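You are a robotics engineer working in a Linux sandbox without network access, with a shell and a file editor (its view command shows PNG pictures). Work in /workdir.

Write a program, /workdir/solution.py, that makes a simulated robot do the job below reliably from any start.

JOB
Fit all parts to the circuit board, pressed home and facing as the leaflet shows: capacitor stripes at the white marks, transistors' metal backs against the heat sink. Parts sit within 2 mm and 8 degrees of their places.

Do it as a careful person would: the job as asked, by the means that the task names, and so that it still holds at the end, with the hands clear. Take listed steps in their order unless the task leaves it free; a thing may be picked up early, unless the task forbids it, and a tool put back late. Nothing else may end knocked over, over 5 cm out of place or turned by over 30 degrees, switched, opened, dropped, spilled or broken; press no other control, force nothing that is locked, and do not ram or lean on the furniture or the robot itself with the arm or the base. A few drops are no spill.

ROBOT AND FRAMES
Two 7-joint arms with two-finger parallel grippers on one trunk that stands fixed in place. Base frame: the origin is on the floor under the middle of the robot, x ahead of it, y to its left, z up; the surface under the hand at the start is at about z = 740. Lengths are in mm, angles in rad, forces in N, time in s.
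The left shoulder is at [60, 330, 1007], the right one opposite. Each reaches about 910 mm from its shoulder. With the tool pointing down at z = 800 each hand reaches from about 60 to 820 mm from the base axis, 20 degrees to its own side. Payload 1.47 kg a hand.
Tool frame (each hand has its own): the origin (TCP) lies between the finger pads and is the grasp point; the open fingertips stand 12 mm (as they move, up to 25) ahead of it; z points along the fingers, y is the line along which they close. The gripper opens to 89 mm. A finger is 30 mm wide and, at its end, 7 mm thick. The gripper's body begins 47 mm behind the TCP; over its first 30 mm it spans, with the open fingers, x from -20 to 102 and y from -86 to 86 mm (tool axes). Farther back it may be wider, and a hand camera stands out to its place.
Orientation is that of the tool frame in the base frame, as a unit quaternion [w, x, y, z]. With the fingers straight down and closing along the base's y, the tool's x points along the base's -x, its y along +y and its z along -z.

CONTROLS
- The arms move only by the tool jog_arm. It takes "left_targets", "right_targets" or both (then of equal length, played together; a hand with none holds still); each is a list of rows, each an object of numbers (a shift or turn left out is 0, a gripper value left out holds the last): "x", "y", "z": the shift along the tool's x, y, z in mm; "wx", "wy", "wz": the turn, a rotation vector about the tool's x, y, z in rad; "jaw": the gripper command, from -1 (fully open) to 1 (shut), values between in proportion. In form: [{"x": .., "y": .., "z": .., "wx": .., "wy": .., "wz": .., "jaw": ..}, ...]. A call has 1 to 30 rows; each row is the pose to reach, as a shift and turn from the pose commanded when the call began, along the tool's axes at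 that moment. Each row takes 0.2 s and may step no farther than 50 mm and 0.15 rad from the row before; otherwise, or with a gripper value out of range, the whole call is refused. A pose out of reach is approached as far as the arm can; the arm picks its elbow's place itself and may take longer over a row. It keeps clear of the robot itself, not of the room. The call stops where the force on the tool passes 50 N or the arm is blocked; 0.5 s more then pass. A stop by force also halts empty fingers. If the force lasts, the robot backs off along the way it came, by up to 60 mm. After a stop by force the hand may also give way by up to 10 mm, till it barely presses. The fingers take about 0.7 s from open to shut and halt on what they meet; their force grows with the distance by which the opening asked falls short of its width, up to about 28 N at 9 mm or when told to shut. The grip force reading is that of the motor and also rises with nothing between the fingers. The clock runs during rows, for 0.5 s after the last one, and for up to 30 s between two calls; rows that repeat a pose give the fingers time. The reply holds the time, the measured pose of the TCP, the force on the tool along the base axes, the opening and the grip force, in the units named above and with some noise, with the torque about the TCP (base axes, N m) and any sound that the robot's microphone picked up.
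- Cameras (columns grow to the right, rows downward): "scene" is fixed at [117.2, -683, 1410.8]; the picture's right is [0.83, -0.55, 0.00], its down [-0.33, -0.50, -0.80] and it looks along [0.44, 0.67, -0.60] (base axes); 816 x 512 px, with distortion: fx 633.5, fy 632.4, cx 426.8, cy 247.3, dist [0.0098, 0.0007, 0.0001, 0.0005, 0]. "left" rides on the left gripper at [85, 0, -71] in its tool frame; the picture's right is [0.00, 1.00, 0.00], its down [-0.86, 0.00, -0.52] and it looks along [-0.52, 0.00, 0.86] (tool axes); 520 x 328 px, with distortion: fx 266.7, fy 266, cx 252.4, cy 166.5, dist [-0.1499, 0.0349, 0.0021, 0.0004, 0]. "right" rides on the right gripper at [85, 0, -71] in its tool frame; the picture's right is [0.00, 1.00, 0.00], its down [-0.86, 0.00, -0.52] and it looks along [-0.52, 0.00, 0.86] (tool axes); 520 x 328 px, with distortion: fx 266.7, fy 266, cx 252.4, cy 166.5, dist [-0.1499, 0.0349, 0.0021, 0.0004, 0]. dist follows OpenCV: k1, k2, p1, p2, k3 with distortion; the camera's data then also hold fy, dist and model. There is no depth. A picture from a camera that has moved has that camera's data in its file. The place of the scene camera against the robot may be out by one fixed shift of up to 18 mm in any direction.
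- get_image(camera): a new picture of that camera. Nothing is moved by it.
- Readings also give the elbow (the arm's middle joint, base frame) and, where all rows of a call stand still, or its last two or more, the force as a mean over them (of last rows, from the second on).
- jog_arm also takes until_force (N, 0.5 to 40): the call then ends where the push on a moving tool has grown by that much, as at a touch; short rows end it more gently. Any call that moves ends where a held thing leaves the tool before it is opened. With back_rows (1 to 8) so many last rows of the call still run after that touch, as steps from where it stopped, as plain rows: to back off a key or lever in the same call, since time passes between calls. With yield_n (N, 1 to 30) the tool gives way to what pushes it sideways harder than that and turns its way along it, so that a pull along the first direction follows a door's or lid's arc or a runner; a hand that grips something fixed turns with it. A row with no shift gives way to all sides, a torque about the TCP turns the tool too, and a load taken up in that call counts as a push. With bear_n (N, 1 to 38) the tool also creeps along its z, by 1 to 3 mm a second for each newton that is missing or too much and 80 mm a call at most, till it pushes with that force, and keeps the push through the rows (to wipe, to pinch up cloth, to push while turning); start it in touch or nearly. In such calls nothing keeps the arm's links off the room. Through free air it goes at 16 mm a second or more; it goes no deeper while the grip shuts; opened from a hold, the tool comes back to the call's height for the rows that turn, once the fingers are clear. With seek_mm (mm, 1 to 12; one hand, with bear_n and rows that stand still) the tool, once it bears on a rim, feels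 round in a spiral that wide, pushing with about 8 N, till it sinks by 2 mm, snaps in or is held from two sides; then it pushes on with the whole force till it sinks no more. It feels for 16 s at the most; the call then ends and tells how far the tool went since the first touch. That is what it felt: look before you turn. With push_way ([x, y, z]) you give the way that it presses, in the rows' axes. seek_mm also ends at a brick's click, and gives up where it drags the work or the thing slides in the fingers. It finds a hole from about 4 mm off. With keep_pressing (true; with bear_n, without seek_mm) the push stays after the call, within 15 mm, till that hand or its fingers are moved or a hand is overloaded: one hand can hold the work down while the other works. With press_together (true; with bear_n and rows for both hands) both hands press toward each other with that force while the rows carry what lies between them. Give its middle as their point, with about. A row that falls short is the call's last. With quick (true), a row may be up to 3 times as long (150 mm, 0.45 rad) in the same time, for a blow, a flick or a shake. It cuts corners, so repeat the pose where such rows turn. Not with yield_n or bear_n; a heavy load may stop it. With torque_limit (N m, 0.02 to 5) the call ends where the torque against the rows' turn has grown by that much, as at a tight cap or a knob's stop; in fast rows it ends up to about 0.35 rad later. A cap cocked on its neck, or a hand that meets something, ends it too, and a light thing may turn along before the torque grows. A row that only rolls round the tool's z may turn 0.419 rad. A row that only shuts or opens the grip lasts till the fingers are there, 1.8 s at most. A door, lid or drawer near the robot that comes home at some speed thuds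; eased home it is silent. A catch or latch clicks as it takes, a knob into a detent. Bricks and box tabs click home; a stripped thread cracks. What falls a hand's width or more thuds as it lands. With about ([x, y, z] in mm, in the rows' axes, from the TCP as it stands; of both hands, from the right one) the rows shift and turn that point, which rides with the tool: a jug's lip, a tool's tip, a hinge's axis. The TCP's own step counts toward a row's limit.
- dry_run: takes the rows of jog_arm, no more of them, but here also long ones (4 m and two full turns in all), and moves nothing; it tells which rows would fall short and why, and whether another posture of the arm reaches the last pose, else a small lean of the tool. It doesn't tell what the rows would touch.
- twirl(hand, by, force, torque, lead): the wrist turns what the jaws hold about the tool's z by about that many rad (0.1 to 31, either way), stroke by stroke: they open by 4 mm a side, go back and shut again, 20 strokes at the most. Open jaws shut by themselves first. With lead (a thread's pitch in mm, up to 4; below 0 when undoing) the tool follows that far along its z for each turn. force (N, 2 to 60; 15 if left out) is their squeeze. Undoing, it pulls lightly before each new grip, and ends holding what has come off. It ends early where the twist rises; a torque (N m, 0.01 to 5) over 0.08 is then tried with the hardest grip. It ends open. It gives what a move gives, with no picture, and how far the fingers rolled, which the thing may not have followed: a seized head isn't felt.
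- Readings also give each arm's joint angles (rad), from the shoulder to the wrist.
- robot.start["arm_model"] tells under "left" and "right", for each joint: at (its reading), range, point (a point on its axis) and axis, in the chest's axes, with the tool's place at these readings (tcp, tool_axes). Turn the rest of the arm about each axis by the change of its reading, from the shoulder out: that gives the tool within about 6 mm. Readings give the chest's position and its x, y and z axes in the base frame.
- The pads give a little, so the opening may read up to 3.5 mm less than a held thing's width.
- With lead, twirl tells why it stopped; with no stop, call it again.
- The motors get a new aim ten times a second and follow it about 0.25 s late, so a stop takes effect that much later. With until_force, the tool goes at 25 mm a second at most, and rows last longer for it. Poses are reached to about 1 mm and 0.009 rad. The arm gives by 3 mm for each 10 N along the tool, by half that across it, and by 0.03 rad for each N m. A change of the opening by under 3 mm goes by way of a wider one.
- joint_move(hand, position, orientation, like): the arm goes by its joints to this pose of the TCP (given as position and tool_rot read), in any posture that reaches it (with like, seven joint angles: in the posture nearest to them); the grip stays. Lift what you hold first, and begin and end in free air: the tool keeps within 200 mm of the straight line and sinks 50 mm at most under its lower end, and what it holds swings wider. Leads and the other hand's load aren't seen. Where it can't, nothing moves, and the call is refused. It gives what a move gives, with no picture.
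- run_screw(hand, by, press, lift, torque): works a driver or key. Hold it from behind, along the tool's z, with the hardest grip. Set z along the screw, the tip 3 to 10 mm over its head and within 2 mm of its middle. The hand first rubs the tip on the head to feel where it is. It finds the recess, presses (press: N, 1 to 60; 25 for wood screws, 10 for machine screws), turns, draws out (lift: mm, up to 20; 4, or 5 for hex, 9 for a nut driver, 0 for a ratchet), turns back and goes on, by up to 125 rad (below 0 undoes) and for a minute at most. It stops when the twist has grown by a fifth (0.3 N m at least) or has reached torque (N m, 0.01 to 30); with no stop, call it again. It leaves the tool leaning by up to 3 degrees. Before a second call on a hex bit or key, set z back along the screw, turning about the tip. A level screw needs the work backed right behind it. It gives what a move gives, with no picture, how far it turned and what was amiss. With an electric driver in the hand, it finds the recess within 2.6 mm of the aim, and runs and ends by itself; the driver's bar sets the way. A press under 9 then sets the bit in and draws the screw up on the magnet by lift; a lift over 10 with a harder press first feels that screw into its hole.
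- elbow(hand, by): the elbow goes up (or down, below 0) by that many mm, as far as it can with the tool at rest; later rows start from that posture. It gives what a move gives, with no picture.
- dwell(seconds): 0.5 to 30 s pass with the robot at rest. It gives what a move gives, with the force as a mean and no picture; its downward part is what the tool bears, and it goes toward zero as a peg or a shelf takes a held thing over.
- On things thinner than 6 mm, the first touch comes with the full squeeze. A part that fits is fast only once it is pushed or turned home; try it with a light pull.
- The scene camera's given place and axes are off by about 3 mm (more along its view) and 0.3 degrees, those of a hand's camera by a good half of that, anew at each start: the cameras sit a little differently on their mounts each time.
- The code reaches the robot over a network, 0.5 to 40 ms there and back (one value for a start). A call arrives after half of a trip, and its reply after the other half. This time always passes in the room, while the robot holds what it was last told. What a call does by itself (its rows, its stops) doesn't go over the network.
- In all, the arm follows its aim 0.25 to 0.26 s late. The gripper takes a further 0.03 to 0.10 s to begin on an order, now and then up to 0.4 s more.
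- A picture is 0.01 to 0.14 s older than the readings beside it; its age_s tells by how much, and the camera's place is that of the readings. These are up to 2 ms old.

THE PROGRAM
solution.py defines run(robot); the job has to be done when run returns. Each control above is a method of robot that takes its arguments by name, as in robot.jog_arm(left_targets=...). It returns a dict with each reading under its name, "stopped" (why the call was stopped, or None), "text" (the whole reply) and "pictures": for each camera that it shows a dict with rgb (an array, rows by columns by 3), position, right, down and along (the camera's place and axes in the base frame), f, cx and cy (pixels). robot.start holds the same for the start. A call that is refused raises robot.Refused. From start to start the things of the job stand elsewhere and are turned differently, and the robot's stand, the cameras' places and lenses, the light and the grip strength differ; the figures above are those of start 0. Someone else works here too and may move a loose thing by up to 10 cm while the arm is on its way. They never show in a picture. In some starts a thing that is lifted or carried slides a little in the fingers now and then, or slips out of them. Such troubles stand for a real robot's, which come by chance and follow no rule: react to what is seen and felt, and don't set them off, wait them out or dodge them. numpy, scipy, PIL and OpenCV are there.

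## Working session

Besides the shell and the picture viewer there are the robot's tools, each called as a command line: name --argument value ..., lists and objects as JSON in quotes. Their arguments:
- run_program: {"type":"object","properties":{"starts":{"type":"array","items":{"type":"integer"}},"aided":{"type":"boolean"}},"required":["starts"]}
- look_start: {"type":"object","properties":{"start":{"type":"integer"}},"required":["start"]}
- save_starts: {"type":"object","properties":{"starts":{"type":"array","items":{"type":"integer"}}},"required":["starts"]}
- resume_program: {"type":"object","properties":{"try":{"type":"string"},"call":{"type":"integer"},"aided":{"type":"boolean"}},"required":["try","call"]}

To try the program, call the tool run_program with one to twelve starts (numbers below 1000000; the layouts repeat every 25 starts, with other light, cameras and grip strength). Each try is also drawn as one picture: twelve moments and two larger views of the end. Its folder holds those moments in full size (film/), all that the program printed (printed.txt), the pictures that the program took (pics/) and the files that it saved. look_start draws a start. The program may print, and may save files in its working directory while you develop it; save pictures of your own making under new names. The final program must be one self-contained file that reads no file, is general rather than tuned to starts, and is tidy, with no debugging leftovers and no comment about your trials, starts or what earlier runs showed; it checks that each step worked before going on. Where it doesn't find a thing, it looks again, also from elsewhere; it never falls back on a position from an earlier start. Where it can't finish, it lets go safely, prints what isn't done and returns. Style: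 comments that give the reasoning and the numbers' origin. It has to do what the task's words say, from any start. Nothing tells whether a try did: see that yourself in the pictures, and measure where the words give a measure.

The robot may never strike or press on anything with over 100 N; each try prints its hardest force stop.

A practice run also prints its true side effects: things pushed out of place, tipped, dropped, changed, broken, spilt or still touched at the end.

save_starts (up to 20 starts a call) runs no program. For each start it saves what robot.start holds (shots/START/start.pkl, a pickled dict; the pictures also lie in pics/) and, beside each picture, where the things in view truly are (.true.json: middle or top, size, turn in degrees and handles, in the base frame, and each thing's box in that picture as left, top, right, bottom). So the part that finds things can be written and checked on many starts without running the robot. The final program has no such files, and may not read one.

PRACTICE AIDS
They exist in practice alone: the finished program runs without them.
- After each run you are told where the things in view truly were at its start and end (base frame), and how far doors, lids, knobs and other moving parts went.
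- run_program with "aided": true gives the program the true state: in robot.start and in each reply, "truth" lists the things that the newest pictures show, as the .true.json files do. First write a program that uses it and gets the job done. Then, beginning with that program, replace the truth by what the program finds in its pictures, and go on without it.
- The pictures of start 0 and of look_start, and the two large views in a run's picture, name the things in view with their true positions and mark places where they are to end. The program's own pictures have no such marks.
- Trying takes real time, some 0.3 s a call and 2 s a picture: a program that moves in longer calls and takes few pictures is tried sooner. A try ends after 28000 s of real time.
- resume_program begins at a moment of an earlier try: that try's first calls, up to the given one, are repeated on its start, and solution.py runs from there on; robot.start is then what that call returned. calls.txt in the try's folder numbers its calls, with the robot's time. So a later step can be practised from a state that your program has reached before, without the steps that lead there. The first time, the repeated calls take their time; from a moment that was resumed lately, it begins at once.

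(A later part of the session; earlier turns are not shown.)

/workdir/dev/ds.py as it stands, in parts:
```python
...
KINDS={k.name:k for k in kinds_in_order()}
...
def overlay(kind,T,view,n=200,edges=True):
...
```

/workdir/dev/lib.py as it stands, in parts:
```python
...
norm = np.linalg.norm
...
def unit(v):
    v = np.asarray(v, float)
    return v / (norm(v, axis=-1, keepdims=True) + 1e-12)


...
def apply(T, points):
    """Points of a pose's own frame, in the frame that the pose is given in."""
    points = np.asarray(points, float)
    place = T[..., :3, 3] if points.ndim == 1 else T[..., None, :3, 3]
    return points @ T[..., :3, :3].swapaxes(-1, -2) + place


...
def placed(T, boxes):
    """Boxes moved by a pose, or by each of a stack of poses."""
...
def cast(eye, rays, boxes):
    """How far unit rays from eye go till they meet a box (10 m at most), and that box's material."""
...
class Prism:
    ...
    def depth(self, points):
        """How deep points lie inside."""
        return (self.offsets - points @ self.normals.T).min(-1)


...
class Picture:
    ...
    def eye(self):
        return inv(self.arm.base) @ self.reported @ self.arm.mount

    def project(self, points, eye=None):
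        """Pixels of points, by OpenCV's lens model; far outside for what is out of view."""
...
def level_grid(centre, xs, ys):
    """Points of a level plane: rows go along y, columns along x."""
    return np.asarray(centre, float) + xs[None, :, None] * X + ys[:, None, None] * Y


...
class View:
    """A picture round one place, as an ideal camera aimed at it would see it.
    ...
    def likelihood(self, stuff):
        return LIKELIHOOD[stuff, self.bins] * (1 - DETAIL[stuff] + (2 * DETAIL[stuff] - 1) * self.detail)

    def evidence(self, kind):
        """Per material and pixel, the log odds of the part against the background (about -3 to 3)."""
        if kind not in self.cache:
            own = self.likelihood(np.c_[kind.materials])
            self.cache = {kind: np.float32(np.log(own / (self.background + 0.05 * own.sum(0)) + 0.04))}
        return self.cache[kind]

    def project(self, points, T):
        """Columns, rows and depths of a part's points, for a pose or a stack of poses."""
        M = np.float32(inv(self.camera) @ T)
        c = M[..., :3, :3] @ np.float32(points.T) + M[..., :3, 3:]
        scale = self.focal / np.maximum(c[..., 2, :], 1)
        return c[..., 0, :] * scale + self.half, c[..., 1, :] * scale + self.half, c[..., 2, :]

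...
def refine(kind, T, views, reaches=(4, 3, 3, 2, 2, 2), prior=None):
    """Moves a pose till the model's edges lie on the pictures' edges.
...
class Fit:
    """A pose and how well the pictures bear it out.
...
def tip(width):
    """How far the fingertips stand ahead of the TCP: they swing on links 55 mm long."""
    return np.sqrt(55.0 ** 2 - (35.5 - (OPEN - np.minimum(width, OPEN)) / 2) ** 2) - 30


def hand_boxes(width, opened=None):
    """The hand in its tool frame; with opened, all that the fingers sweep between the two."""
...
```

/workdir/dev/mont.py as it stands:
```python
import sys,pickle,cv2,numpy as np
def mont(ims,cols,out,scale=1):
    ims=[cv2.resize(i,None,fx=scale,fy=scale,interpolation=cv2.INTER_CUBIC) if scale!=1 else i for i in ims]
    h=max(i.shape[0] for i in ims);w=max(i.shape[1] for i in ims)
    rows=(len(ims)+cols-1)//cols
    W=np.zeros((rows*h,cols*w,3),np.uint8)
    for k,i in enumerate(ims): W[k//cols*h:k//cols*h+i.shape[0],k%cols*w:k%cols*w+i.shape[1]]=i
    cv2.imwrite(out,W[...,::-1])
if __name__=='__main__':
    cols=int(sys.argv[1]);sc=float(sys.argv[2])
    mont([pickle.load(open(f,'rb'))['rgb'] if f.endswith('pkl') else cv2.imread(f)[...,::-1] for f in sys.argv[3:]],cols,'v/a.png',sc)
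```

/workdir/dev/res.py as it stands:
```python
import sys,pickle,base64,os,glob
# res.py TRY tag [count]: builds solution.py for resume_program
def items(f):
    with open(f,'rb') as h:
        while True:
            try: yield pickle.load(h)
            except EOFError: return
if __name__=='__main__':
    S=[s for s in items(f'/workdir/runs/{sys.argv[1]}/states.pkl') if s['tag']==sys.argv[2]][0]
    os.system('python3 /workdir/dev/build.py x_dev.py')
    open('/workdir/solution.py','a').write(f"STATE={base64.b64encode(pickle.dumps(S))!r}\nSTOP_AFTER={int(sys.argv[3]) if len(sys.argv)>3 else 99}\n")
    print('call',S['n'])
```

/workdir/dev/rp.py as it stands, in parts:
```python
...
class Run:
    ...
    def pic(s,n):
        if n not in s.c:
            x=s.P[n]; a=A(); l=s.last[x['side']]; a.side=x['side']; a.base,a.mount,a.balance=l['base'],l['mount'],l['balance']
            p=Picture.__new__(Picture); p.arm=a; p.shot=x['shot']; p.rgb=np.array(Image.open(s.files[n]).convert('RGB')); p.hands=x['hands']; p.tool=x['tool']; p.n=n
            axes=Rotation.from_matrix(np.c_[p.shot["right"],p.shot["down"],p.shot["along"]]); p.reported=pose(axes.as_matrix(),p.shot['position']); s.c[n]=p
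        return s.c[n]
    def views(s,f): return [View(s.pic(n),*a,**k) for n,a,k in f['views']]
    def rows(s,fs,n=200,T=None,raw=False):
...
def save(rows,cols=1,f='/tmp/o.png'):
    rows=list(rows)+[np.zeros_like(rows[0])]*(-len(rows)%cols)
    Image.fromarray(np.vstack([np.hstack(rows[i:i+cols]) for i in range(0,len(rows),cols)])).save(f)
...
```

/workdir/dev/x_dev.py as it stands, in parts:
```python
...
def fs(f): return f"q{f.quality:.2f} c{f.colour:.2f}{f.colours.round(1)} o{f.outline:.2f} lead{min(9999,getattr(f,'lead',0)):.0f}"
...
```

```bash
cd /workdir; cat dev/t_re.py dev/t_one.py dev/ds.py
```

```text
# replays all logged fits against gt: t_re.py [kind] [stage]
from rp import *
import multiprocessing as mp, lib
KF=sys.argv[1] if len(sys.argv)>1 else ''; SF=sys.argv[2] if len(sys.argv)>2 else ''
def one(d):
    r=Run(d.split('/')[3]); gt=pickle.load(open(d,'rb')); out=[]
    for i,f in enumerate(r.fits):
        T=gt[i]; k=KINDS[f['kind']]; st=[s for s in ('inspect','check_fitted','look_at') if s in f['stage']][0]
        if isinstance(T,str) or KF not in k.name or SF not in st or not f['now'].startswith(k.name): continue
        V=r.views(f); t0=time.time(); lib.RANDOM=np.random.default_rng(i)
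        if st=='inspect':
            if T is None: continue
            w=f['widths'][r.P[f['views'][0][0]]['side']=='right']+GIVE
            fit=fit_in_hand(k,jiggle(k,T[None],1.5,0.06)[0],80*(k.name=='transistor'),w,V)
        else: fit=locate(k,f['views'][0][1][0],[r.pic(v[0]) for v in f['views']],f['views'][0][1][2],3,[] if st=='look_at' or T is None else [T])
        e=(np.nan,np.nan) if T is None else (norm(apply(fit.pose,k.middle)-apply(T,k.middle)),min(np.degrees(angle(inv(T)@fit.pose@W)) for W in k.ways))
        out.append((r.name,f['t'],k.name,st,e,fit.colour,fit.outline,fit.lead,time.time()-t0)); r.c.clear()
    return out
if __name__=='__main__':
    with mp.Pool(2) as P: res=sum(P.map(one,sorted(glob.glob('/workdir/runs/*/gt.pkl')),1),[])
    pickle.dump(res,open('/tmp/re.pkl','wb')); pc=lambda v:' '.join(f'{x:.2f}' if abs(x)<10 else f'{x:.0f}' for x in np.percentile(v,[0,10,50]))
    for st in ('look_at','inspect','check_fitted'):
      for name in KINDS:
        r=[x for x in res if x[2]==name and x[3]==st]; ok=[x for x in r if x[4][0]<2.5 and x[4][1]<8]
        if ok: print(f"{st[:5]} {name:12s} {len(ok)}/{len(r)} c {pc([x[5] for x in ok])} o {pc([x[6] for x in ok])} lead {pc([min(999,x[7]) for x in ok])} err {np.mean([x[4] for x in ok],0)}")
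        for x in r:
            if not any(x is y for y in ok): print('       ',x[0],x[1],name,np.round(x[4]),f'c{x[5]:.2f} o{x[6]:.2f} {x[7]:.0f}')
# t_one.py size run:t ... : refit and draw raw+fit, evidence+truth
from rp import *
import lib
n=int(sys.argv[1]); rows=[]
for a in sys.argv[2:]:
    name,t=a.split(':'); r=Run(name if '_' in name else '016_start'+name); gt=pickle.load(open(r.dir+'/gt.pkl','rb'))
    i,f=[(i,f) for i,f in enumerate(r.fits) if abs(f['t']-float(t))<1.1 and f['now'].startswith(f['kind'])][-1]; T=gt[i]; k=KINDS[f['kind']]; V=r.views(f); lib.RANDOM=np.random.default_rng(i)
    if 'inspect' in f['stage']:
        w=f['widths'][r.P[f['views'][0][0]]['side']=='right']+GIVE; fit=fit_in_hand(k,jiggle(k,T[None],1.5,0.06)[0],80*(k.name=='transistor'),w,V)
    else: fit=fit_on_bench(k,f['views'][0][1][0],V,3)
    ims=[overlay(k,fit.pose,v,n) for v in fit.views]; ims+=[0*ims[0]]*(4-len(ims))
    G=Fit(k,*refine(k,T,V,(2,2))) if isinstance(T,np.ndarray) else fit
    print(a,f'fit {fit.score:.0f} c{fit.colour:.2f} o{fit.outline:.2f} | true {G.score:.0f} c{G.colour:.2f} o{G.outline:.2f}')
    for v in G.views:
        e=v.evidence(k)[k.main].reshape(v.depth.shape); v.rgb=np.float32(np.clip((e+3)/6,0,1)[...,None]*[255,255,255]); v.rgb[v.stuff.reshape(e.shape)==FINGER]*=(1,.6,.6); v.rgb+=(v.stuff.reshape(e.shape)==FINGER)[...,None]*[40,0,0]; ims.append(overlay(k,G.pose,v,n))
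    rows.append(np.hstack(ims+[0*ims[0]]*(8-len(ims))))
save(rows)
import sys,pickle,time,glob; sys.path.insert(0,'/workdir/dev')
from lib import *
from mont import mont
np.set_printoptions(suppress=True,precision=1,linewidth=170)
class A:
    def set_frames(s,b,m): s.base,s.mount=b,m
def load(f):
    d=pickle.load(open(f,'rb')); arms={}
    for s,(b,m) in d['frames'].items(): a=A(); a.base,a.mount,a.side=b,m,s; a.balance=np.zeros(3); arms[s]=a
    def mk(ps):
        o=[]
        for x in ps:
            p=Picture.__new__(Picture); p.arm=arms[x['side']]; p.shot=x['shot']; p.rgb=p.shot['rgb']; p.hands=x['hands']; p.tool=x['tool']
            axes=Rotation.from_matrix(np.c_[p.shot["right"],p.shot["down"],p.shot["along"]]); p.reported=pose(axes.as_matrix(),p.shot['position']); o.append(p)
        return o
    d['cal']=mk(d['cal']); d['sur']=mk(d['sur']); d['close']=[(t,mk(ps)) for t,ps in d['close']]; d['arms']=arms; d['b0'][2]=770.
    import os
    if os.path.exists(f+'.fr'): fr=pickle.load(open(f+'.fr','rb'))
    else:
        for s,a in arms.items(): calibrate(a,[p for p in d['cal'] if p.arm is a])
        fr={s:(a.base,a.mount) for s,a in arms.items()}; pickle.dump(fr,open(f+'.fr','wb'))
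    for s,a in arms.items(): a.set_frames(*fr[s])
    for p in d['cal']+d['sur']+[p for _,ps in d['close'] for p in ps]: p.hands=placed(inv(p.arm.base)@d['frames'][p.arm.side][0],p.hands)
    for s,a in arms.items(): a.balance=colour_balance([p for p in d['sur'] if p.arm is a])
    return d
FILES=sorted(glob.glob('/workdir/runs/0*/data.pkl'))
NAMES={'power transistor':'transistor','heat sink':'heat sink','capacitor':'capacitor','relay':'relay','choke coil':'choke','screw terminal':'terminal','yellow blade fuse':'yellow fuse','orange blade fuse':'orange fuse','logic card':'logic card'}
KINDS={k.name:k for k in kinds_in_order()}
def err(kind,T,t,b0):
    c=(kind.corners.max(0)+kind.corners.min(0))/2; best=None
    for W in kind.ways:
        R=(T@W)[:3,:3]@turn(-np.pi/2*Z)
        e=(np.degrees(np.arctan2(R[1,0],R[0,0]))-t['yaw']+180)%360-180,np.degrees(np.arccos(np.clip(R[2,2],-1,1)))-t['tilt']
        if best is None or abs(e[0])<abs(best[0]): best=e
    return apply(T,c)+b0-t['centre'],np.array(best)
def overlay(kind,T,view,n=200,edges=True):
    im=(255*(np.clip(view.rgb,0,255)/255)**0.75).astype(np.uint8); s=n/im.shape[0]; im=cv2.resize(im,(n,n),interpolation=cv2.INTER_CUBIC)
    if edges:
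        e=visible_edges(kind,T,view); u,v,_=view.project(e[:,:3],T)
        for a,b in zip(u,v): 
            i,j=int((a+.5)*s),int((b+.5)*s)
            if 0<=i<n and 0<=j<n: im[j,i]=(0,255,255) if kind.name in('logic card','orange fuse','choke','yellow fuse','heat sink') else (255,0,0) if kind.name=='terminal' else (0,255,0)
    return im
```

```bash
cd /workdir; export OMP_NUM_THREADS=1 OPENBLAS_NUM_THREADS=1; cat > dev/t_ev.py <<'E'
# t_ev.py run t1,t2 : the seed refined, with raw, pin evidence, main evidence
from rp import *
r=Run(sys.argv[1]); rows=[]; n=200
print({s:l['balance'].round(2).tolist() for s,l in r.last.items()})
for t in map(float,sys.argv[2].split(',')):
    f=[f for f in r.fits if abs(f['t']-t)<1.5 and f['now'].startswith(f['kind'])][-1]; k=KINDS[f['kind']]; V=r.views(f)
    G=Fit(k,*refine(k,f['seed'],V)); B=Fit(k,*refine(k,f['pose'],V,(2,)))
    print(t,f'seed {G.score:.0f} c{G.colours} o{G.outline:.2f} moved {(G.pose-f["seed"])[:3,3]} drift {(G.views[1].camera-V[1].camera)[:3,3]}| fit {B.score:.0f} c{B.colours} o{B.outline:.2f}')
    ims=[]
    for v in G.views[1:4:2]:
        ims.append(overlay(k,G.pose,v,n,False)); ims.append(overlay(k,G.pose,v,n))
        for m in (k.materials.index(PIN),k.looks[0]):
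            w=copy.copy(v); e=v.evidence(k)[m].reshape(v.depth.shape); w.rgb=np.float32((np.clip((e+3)/6,0,1)**1.33)[...,None]*[255,255,255]); fm=v.stuff.reshape(e.shape)==FINGER; w.rgb[fm]*=(1,.6,.6); w.rgb+=fm[...,None]*[40,0,0]; ims.append(overlay(k,G.pose,w,n,False))
    rows.append(np.hstack(ims))
save(rows)
E
python3 dev/t_ev.py 017_start1 170,183,571,586,735
```

```text
{'right': [-0.03, 0.01, 0.03], 'left': [-0.15, 0.03, 0.02]}
170.0 seed -44 c[ 1.4 -0.5 -0.2 -0.4] o0.21 moved [-0.3 -0.1 -0. ] drift [-0.2 -0.1  0.4]| fit -4 c[ 1.8 -0.6  0.  -0.3] o0.23
183.0 seed 8 c[ 1.3 -0.3 -0.  -0.2] o0.27 moved [ 0.3 -0.4 -0.7] drift [ 0.2 -0.1  0.2]| fit 25 c[ 1.2  0.4  0.4 -0.3] o0.24
571.0 seed -121 c[ 1.4  0.3 -1.4 -1. ] o0.26 moved [0.2 0.2 1. ] drift [ 0.  -0.   0.6]| fit 7 c[ 0.6  0.3 -0.3 -0.2] o0.28
586.0 seed 5 c[ 1.  -0.4 -0.5  0.3] o0.28 moved [ 0.4 -0.1  0.2] drift [-0.1 -0.4 -0.2]| fit 66 c[ 0.8 -0.2 -0.1 -0.1] o0.49
735.0 seed 59 c[ 1.5 -0.1 -0.2 -0.2] o0.34 moved [-0.5  0.2 -0.4] drift [ 0.1 -0.1 -0.1]| fit 49 c[ 1.5 -0.1  0.3  0.1] o0.26
```

View /tmp/o.png

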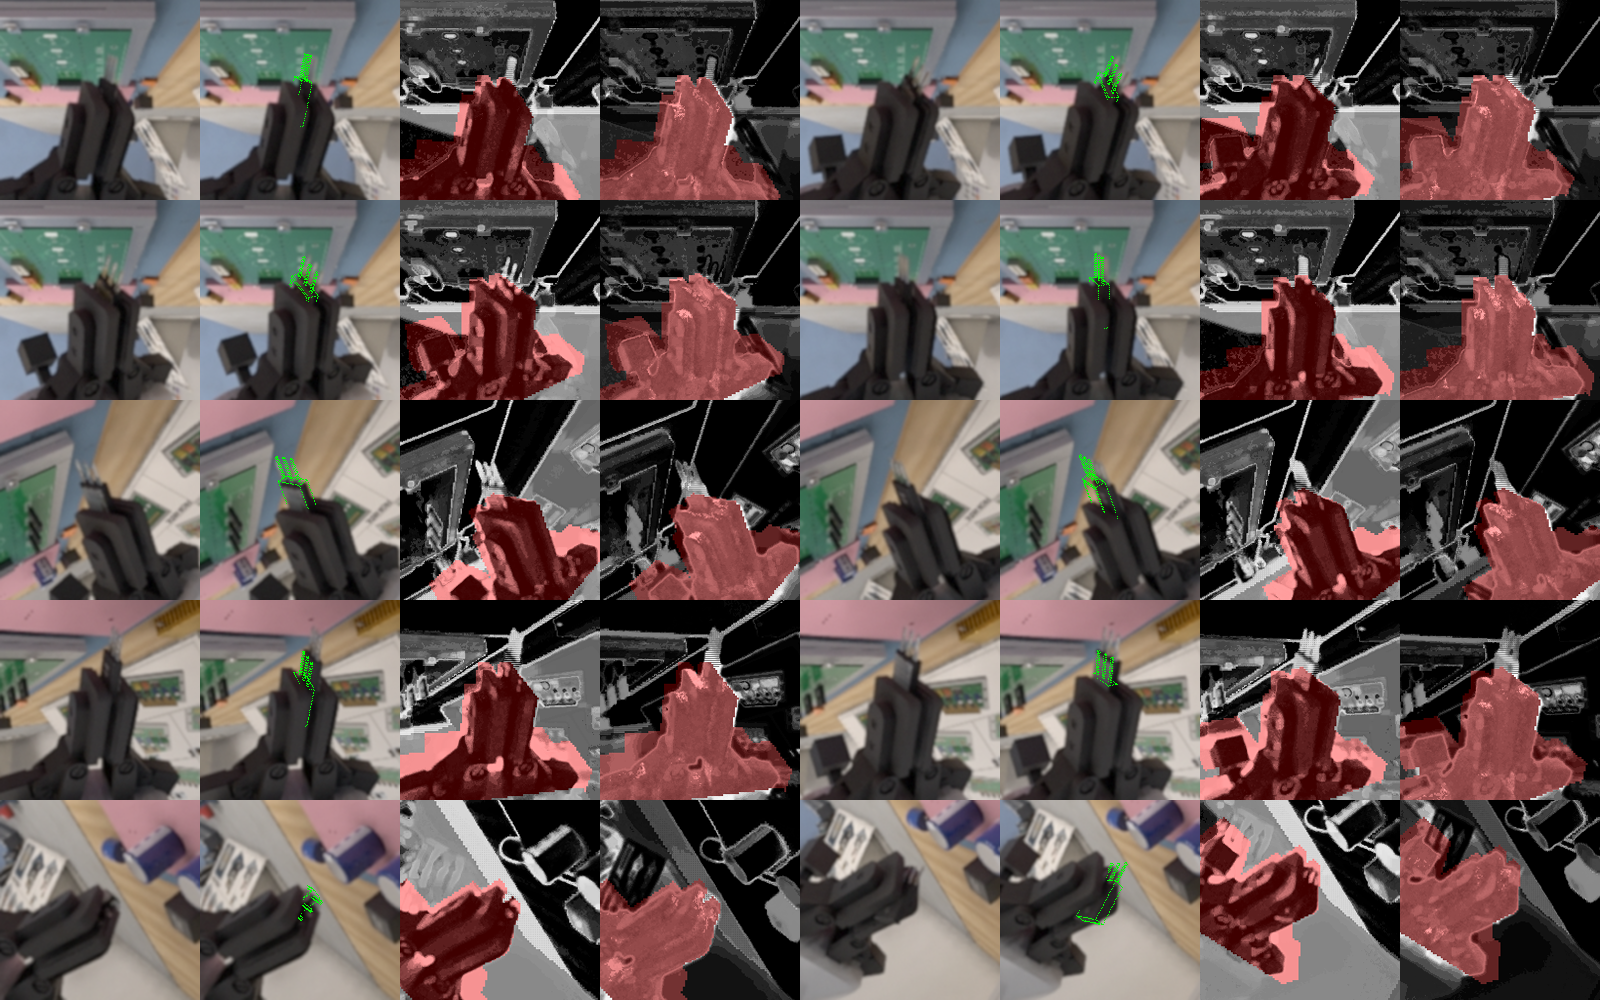

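```bash
cd /workdir; export OMP_NUM_THREADS=1 OPENBLAS_NUM_THREADS=1; cat > dev/t_fg.py <<'E'
from rp import *
rows=[]; n=400
for name,t in (('017_start0',None),('017_start10',None),('017_start4',None)):
    r=Run(name); fs=[f for f in r.fits if 'inspect' in f['stage'] and f['kind'] in('transistor','logic card','terminal')]
    f=fs[{'017_start0':0,'017_start10':-1,'017_start4':-2}[name]]; ims=[]
    for nn,a,k in f['views'][1:]:
        p=r.pic(nn); tool=a[3]; w=f['widths'][r.P[f['views'][0][0]]['side']=='right']
        v=View(p,apply(tool,(0,0,tip(w)-20)),42,a[2],tool,zoom=2.5)
        im=cv2.resize((255*(np.clip(v.rgb,0,255)/255)**0.6).astype(np.uint8),(n,n),interpolation=cv2.INTER_CUBIC); s=n/v.rgb.shape[0]
        for b in hand_boxes(w)[:4]:
            c=(np.indices((2,2,2)).reshape(3,-1).T*2-1); P=b[:3,3]+c*b[3,:3]; u,vv,_=v.project(P,np.eye(4))
            for i in range(8):
                for j in range(i):
                    if abs(c[i]-c[j]).sum()==2:
                        for q in np.linspace(0,1,25): cv2.circle(im,(int((u[i]*q+u[j]*(1-q)+.5)*s),int((vv[i]*q+vv[j]*(1-q)+.5)*s)),0,(0,255,0),-1)
        ims.append(im)
    rows.append(np.hstack(ims))
save(rows)
E
python3 dev/t_fg.py
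```

```text
(no output)
```

View /tmp/o.png

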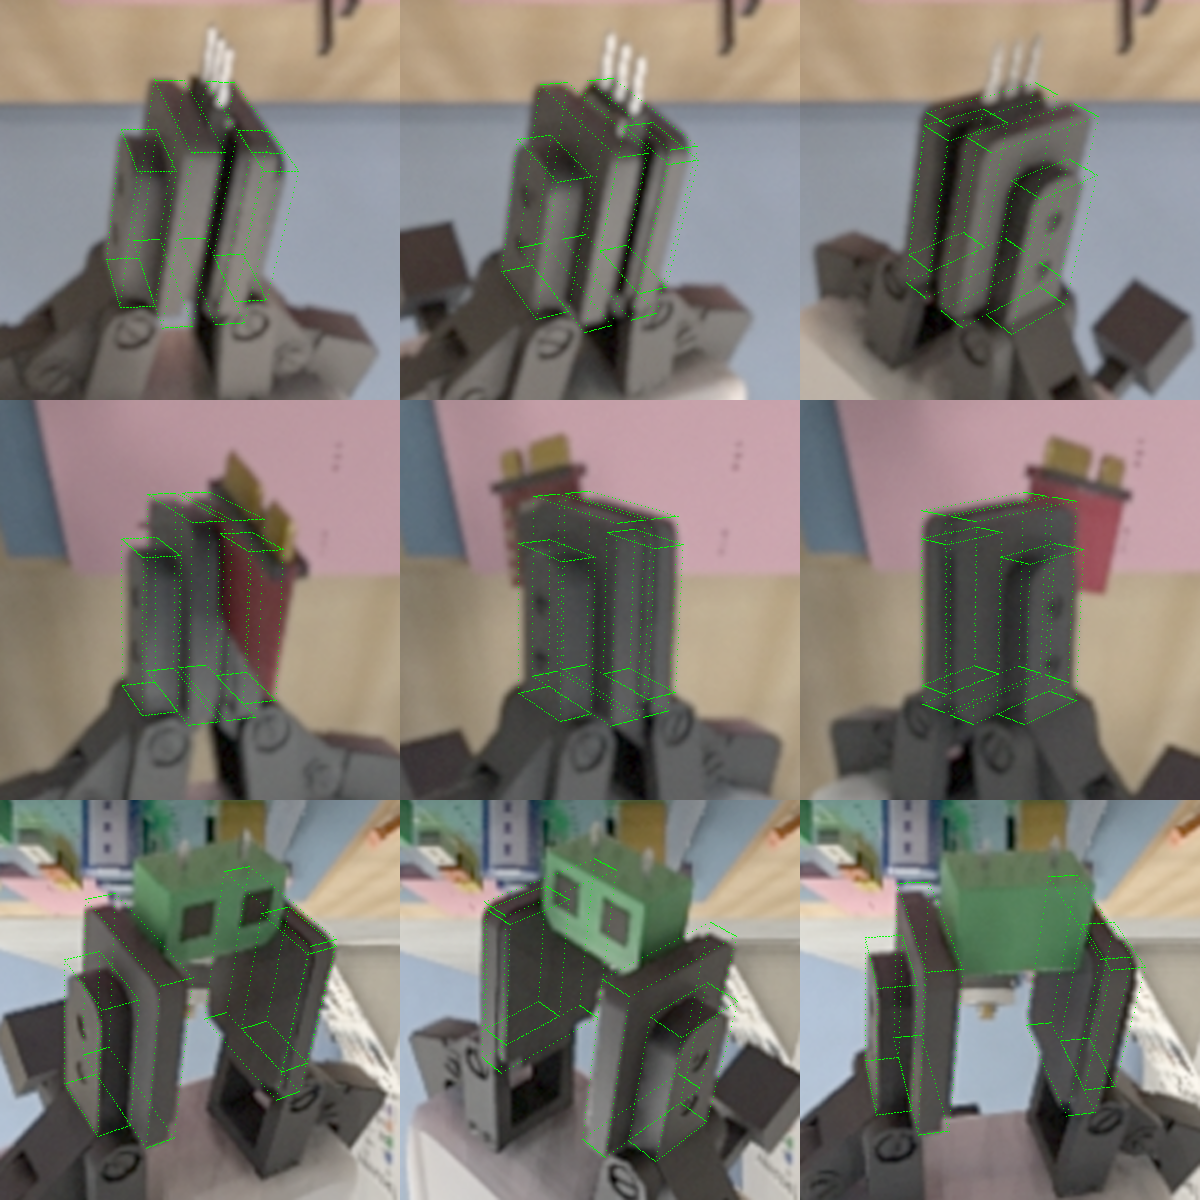

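```bash
cd /workdir; export OMP_NUM_THREADS=1 OPENBLAS_NUM_THREADS=1; cat > dev/t_al.py <<'E'
from rp import *
import multiprocessing as mp, lib
def matches(p,T,w,boxes,mode):
    m=14; centre=apply(T,(tip(w)-15)*Z)
    v=View(p,centre,50,boxes); steps=np.arange(-v.half,v.half+1)/v.focal
    rays=unit(level_grid(Z,steps,steps))@v.camera[:3,:3].T
    mask=np.float32(cast(v.camera[:3,3],rays.reshape(-1,3),placed(T,hand_boxes(w)[:4]))[0]<1e3).reshape(v.depth.shape)
    t=cv2.GaussianBlur(mask,(0,0),1)-cv2.GaussianBlur(mask,(0,0),3)
    f=v.likelihood(BLACK); o=v.likelihood(np.c_[[UNKNOWN,WOOD,MAT,FOAM]]).mean(0)
    out=[]
    for dark in (-np.clip(v.features[...,0],3.7,4.8),(f/(f+o+0.002)).reshape(mask.shape),-v.rgb.max(2)/100):
        out.append(cv2.matchTemplate(np.float32(dark-dark.mean()),t[m:-m,m:-m],cv2.TM_CCORR))
    return out,norm(centre-v.camera[:3,3])/v.focal
def one(name):
    r=Run(name); out=[]
    for f in [f for f in r.fits if 'inspect' in f['stage']][:24]:
        side=r.P[f['views'][0][0]]['side']; w=f['widths'][side=='right']; M=[]
        for nn,a,k in f['views'][1:]:
            mm,size=matches(r.pic(nn),a[3],w,a[2],0); M.append(mm)
        M=np.array(M); pk=lambda x:(np.array(cv2.minMaxLoc(np.float32(x))[3])-14)*size
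        out.append((name,f['t'],f['kind'],side,[pk(M[:,j].sum(0)) for j in range(3)],[[pk(M[i,j]) for i in range(3)] for j in range(3)],a[3][:3,3])); r.c.clear()
    return out
if __name__=='__main__':
    with mp.Pool(2) as P: R=P.map(one,[f'017_start{s}' for s in (0,1,2,4,6,7,10,12)],1)
    for res in R:
        for side in('left','right'):
            x=[o for o in res if o[3]==side]
            A=np.array([o[4] for o in x]); B=np.array([o[5] for o in x])
            print(x[0][0],side,len(x),'mean',A.mean(0).round(1).tolist(),'sd',A.std(0).round(1).tolist(),'within',np.median(abs(B-A[:,:,None]),(0,2,3)).round(2).tolist(),np.percentile(abs(B-A[:,:,None]),90,(0,2,3)).round(1).tolist())
    for o in R[1][:14]: print(o[1:4],np.round(o[4],1).tolist(),o[6].round())
E
time python3 dev/t_al.py
```

```text
017_start0 left 13 mean [[0.4, -0.6], [0.0, -0.4], [-0.1, -0.2]] sd [[1.9, 1.7], [1.0, 0.9], [0.9, 0.8]] within [0.46, 0.5, 0.49] [2.5, 0.8, 1.3]
017_start0 right 11 mean [[0.1, 1.7], [0.2, 1.5], [0.2, 1.5]] sd [[1.7, 3.0], [1.5, 2.9], [1.5, 2.9]] within [0.48, 0.47, 0.46] [1.9, 1.0, 0.6]
017_start1 left 6 mean [[1.4, 0.5], [1.4, 0.5], [1.3, 0.3]] sd [[0.6, 0.7], [0.6, 1.1], [0.6, 1.0]] within [0.5, 0.0, 0.5] [1.0, 0.5, 0.5]
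017_start1 right 18 mean [[0.3, 1.2], [0.9, 1.2], [0.6, 1.2]] sd [[1.8, 1.3], [1.7, 1.3], [1.8, 1.2]] within [0.48, 0.48, 0.0] [1.1, 1.0, 1.0]
017_start2 left 14 mean [[-0.2, -0.4], [-0.3, -0.4], [-0.2, -0.0]] sd [[0.6, 2.1], [0.7, 0.8], [0.8, 0.4]] within [0.0, 0.0, 0.0] [1.3, 0.6, 0.6]
017_start2 right 10 mean [[0.9, 0.5], [0.8, 1.1], [0.7, 0.6]] sd [[1.5, 1.1], [1.5, 2.1], [1.3, 1.1]] within [0.0, 0.47, 0.0] [0.5, 1.1, 0.7]
017_start4 left 13 mean [[-0.3, 0.3], [-0.3, -0.5], [-0.3, 0.1]] sd [[1.0, 1.7], [0.9, 0.4], [1.0, 1.5]] within [0.48, 0.0, 0.0] [1.0, 1.0, 0.8]
017_start4 right 10 mean [[-0.4, 1.8], [0.4, 2.5], [0.4, 2.2]] sd [[1.1, 1.9], [2.5, 2.0], [2.7, 1.8]] within [0.52, 0.5, 0.0] [3.4, 0.7, 1.3]
017_start6 left 15 mean [[0.2, 0.8], [0.1, 0.8], [0.1, 0.8]] sd [[0.4, 1.3], [0.7, 1.8], [0.6, 1.3]] within [0.48, 0.48, 0.48] [2.0, 1.5, 1.4]
017_start6 right 9 mean [[-0.2, 0.7], [-0.1, 0.5], [-0.1, 0.4]] sd [[1.6, 1.4], [1.5, 1.2], [1.4, 1.2]] within [0.24, 0.0, 0.0] [0.6, 0.5, 0.5]
017_start7 left 14 mean [[-0.3, -0.2], [-0.3, -0.3], [-0.3, -0.4]] sd [[0.6, 0.5], [0.9, 1.4], [0.7, 0.6]] within [0.5, 0.49, 0.5] [4.6, 1.0, 1.5]
017_start7 right 10 mean [[-0.6, 2.3], [-0.4, 2.6], [-0.6, 1.6]] sd [[1.5, 2.8], [1.7, 2.6], [1.4, 1.6]] within [0.5, 0.48, 0.47] [2.6, 0.9, 2.0]
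017_start10 left 14 mean [[-0.1, 1.7], [-0.2, 1.6], [-0.2, 1.6]] sd [[0.8, 1.5], [0.8, 2.1], [0.8, 1.9]] within [0.49, 0.49, 0.48] [1.3, 1.0, 1.0]
017_start10 right 10 mean [[-0.6, 1.5], [-0.9, 1.7], [-0.9, 1.7]] sd [[0.9, 1.8], [1.2, 2.4], [1.4, 1.8]] within [0.49, 0.24, 0.24] [1.6, 1.6, 1.0]
017_start12 left 13 mean [[-0.4, 1.6], [-0.3, 1.7], [-0.3, 1.6]] sd [[1.7, 2.5], [1.8, 2.9], [1.6, 2.4]] within [0.49, 0.48, 0.49] [0.8, 0.5, 0.5]
017_start12 right 11 mean [[-0.3, -0.9], [-0.0, -0.3], [-0.2, -0.2]] sd [[1.5, 1.5], [1.6, 2.1], [1.9, 2.5]] within [0.49, 0.52, 0.48] [1.8, 1.0, 0.8]
(169.6, 'transistor', 'right') [[1.9, 1.9], [2.4, 1.5], [1.9, 2.4]] [ 36. 184.  86.]
(182.8, 'transistor', 'right') [[1.5, 2.4], [1.9, 2.4], [1.9, 2.4]] [ 39. 183.  86.]
(199.2, 'transistor', 'right') [[1.9, 2.4], [2.4, 2.4], [2.4, 2.4]] [ -8. 240.  83.]
(269.9, 'transistor', 'left') [[2.0, 0.5], [2.0, 0.5], [2.0, 0.5]] [ 38. 263.  86.]
(317.9, 'transistor', 'left') [[1.5, -0.5], [1.0, -1.5], [1.0, -1.5]] [ 38. 263.  87.]
(401.6, 'transistor', 'right') [[2.0, 2.4], [2.0, 2.4], [2.0, 2.4]] [ 38. 183.  88.]
(414.4, 'transistor', 'right') [[1.0, 2.5], [2.0, 2.0], [2.0, 2.5]] [ 41. 183.  84.]
(427.0, 'transistor', 'right') [[1.9, 1.0], [2.4, 1.0], [2.4, 1.0]] [ 38. 183.  83.]
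(454.9, 'transistor', 'right') [[-1.0, 2.5], [-0.5, 3.0], [-0.5, 2.5]] [  -2. -206.   83.]
(529.6, 'transistor', 'left') [[0.5, 1.6], [0.5, 2.2], [0.5, 1.6]] [ 36. 264.  89.]
(571.4, 'transistor', 'right') [[2.0, 1.0], [3.0, 1.0], [2.5, 1.0]] [ 43. 176.  91.]
(586.2, 'transistor', 'right') [[0.5, 2.0], [1.5, 2.0], [1.0, 2.0]] [ -7. 240.  81.]
(654.3, 'transistor', 'right') [[-2.7, 0.0], [1.1, 1.6], [-1.6, 0.5]] [  -0. -263.   90.]
(694.9, 'transistor', 'left') [[0.5, 1.1], [1.1, 1.1], [1.1, 1.1]] [ -15. -172.  119.]
real	0m23.031s
user	0m39.998s
sys	0m0.492s
```

```bash
cd /workdir; export OMP_NUM_THREADS=1 OPENBLAS_NUM_THREADS=1; cat > dev/t_al2.py <<'E'
from t_al import *
with mp.Pool(2) as P: R=sum(P.map(one,[f'017_start{s}' for s in (0,2,4,7,10,12)],1),[])
big=[o for o in R if max(norm(o[4][1]),norm(o[4][2]))>3.8]; print(len(big),len(R)); rows=[]; n=200; runs={}
for o in big[:21]:
    print(o[0][4:],o[1:4],np.round(o[4],1).tolist(),o[6].round())
    r=runs.setdefault(o[0],Run(o[0])); f=[f for f in r.fits if f['t']==o[1]][0]; ims=[]
    for nn,a,k in f['views'][1:3]:
        p=r.pic(nn); tool=a[3]; w=f['widths'][o[3]=='right']
        v=View(p,apply(tool,(0,0,tip(w)-15)),45,a[2],tool,zoom=2)
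        im=cv2.resize((255*(np.clip(v.rgb,0,255)/255)**0.6).astype(np.uint8),(250,250),interpolation=cv2.INTER_CUBIC); s=250/v.rgb.shape[0]
        for b in hand_boxes(w)[:2]:
            c=(np.indices((2,2,2)).reshape(3,-1).T*2-1); P=b[:3,3]+c*b[3,:3]; u,vv,_=v.project(P,np.eye(4))
            for i in range(8):
                for j in range(i):
                    if abs(c[i]-c[j]).sum()==2:
                        for q in np.linspace(0,1,25): cv2.circle(im,(int((u[i]*q+u[j]*(1-q)+.5)*s),int((vv[i]*q+vv[j]*(1-q)+.5)*s)),0,(0,255,0),-1)
        cv2.putText(im,f"{o[0][9:]} {o[1]:.0f} {np.round(o[4][1])} {np.round(o[4][2])}",(2,12),0,0.42,(255,255,0),1); ims.append(im)
    rows.append(np.hstack(ims)); r.c.clear()
save(rows,3)
E
time python3 dev/t_al2.py | cut -c1-130
```

```text
14 143
start0 (514.5, 'heat sink', 'right') [[-2.0, 9.2], [-2.0, 9.2], [-2.0, 9.2]] [  3. 224. 151.]
start2 (473.0, 'heat sink', 'right') [[0.0, 2.9], [-0.7, 7.2], [0.0, 2.9]] [-75. 224. 163.]
start4 (437.2, 'heat sink', 'left') [[-2.2, 6.0], [0.0, 0.0], [-1.5, 5.2]] [ 36. 204. 143.]
start4 (476.8, 'heat sink', 'right') [[-0.7, -0.7], [7.4, 1.3], [8.1, 1.3]] [ 37. 225. 155.]
start4 (499.9, 'heat sink', 'right') [[-1.3, 2.7], [-0.7, 5.3], [-0.7, 5.3]] [  30. -222.  153.]
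start4 (530.5, 'heat sink', 'right') [[0.7, 6.7], [0.7, 7.3], [0.0, 6.0]] [  45. -224.  151.]
start7 (491.5, 'heat sink', 'right') [[-0.6, -0.6], [-1.9, 7.8], [-1.3, 0.6]] [ 37. 169. 153.]
start7 (519.8, 'heat sink', 'right') [[2.6, 5.9], [3.3, 7.2], [2.0, 5.2]] [  41. -227.  147.]
start7 (614.6, 'heat sink', 'left') [[-2.0, 1.3], [-2.7, 4.7], [-2.0, 1.3]] [  36. -165.  145.]
start10 (446.5, 'heat sink', 'left') [[-1.5, 6.8], [-2.3, 9.1], [-2.3, 8.3]] [ 36. 263. 146.]
start10 (483.6, 'heat sink', 'right') [[-0.7, 6.6], [-0.7, 7.9], [-0.7, 5.9]] [ 53. 224. 152.]
start10 (509.3, 'heat sink', 'right') [[-2.0, 2.0], [-3.9, 3.9], [-4.6, 4.6]] [ 39. 168. 154.]
start12 (468.2, 'heat sink', 'left') [[3.9, 8.5], [4.6, 10.8], [3.9, 8.5]] [ 43. 278. 218.]
start12 (510.7, 'heat sink', 'right') [[-0.7, -3.3], [0.7, 4.0], [1.3, 5.9]] [ 29. 230. 156.]
real	0m20.049s
user	0m31.374s
sys	0m0.425s
```

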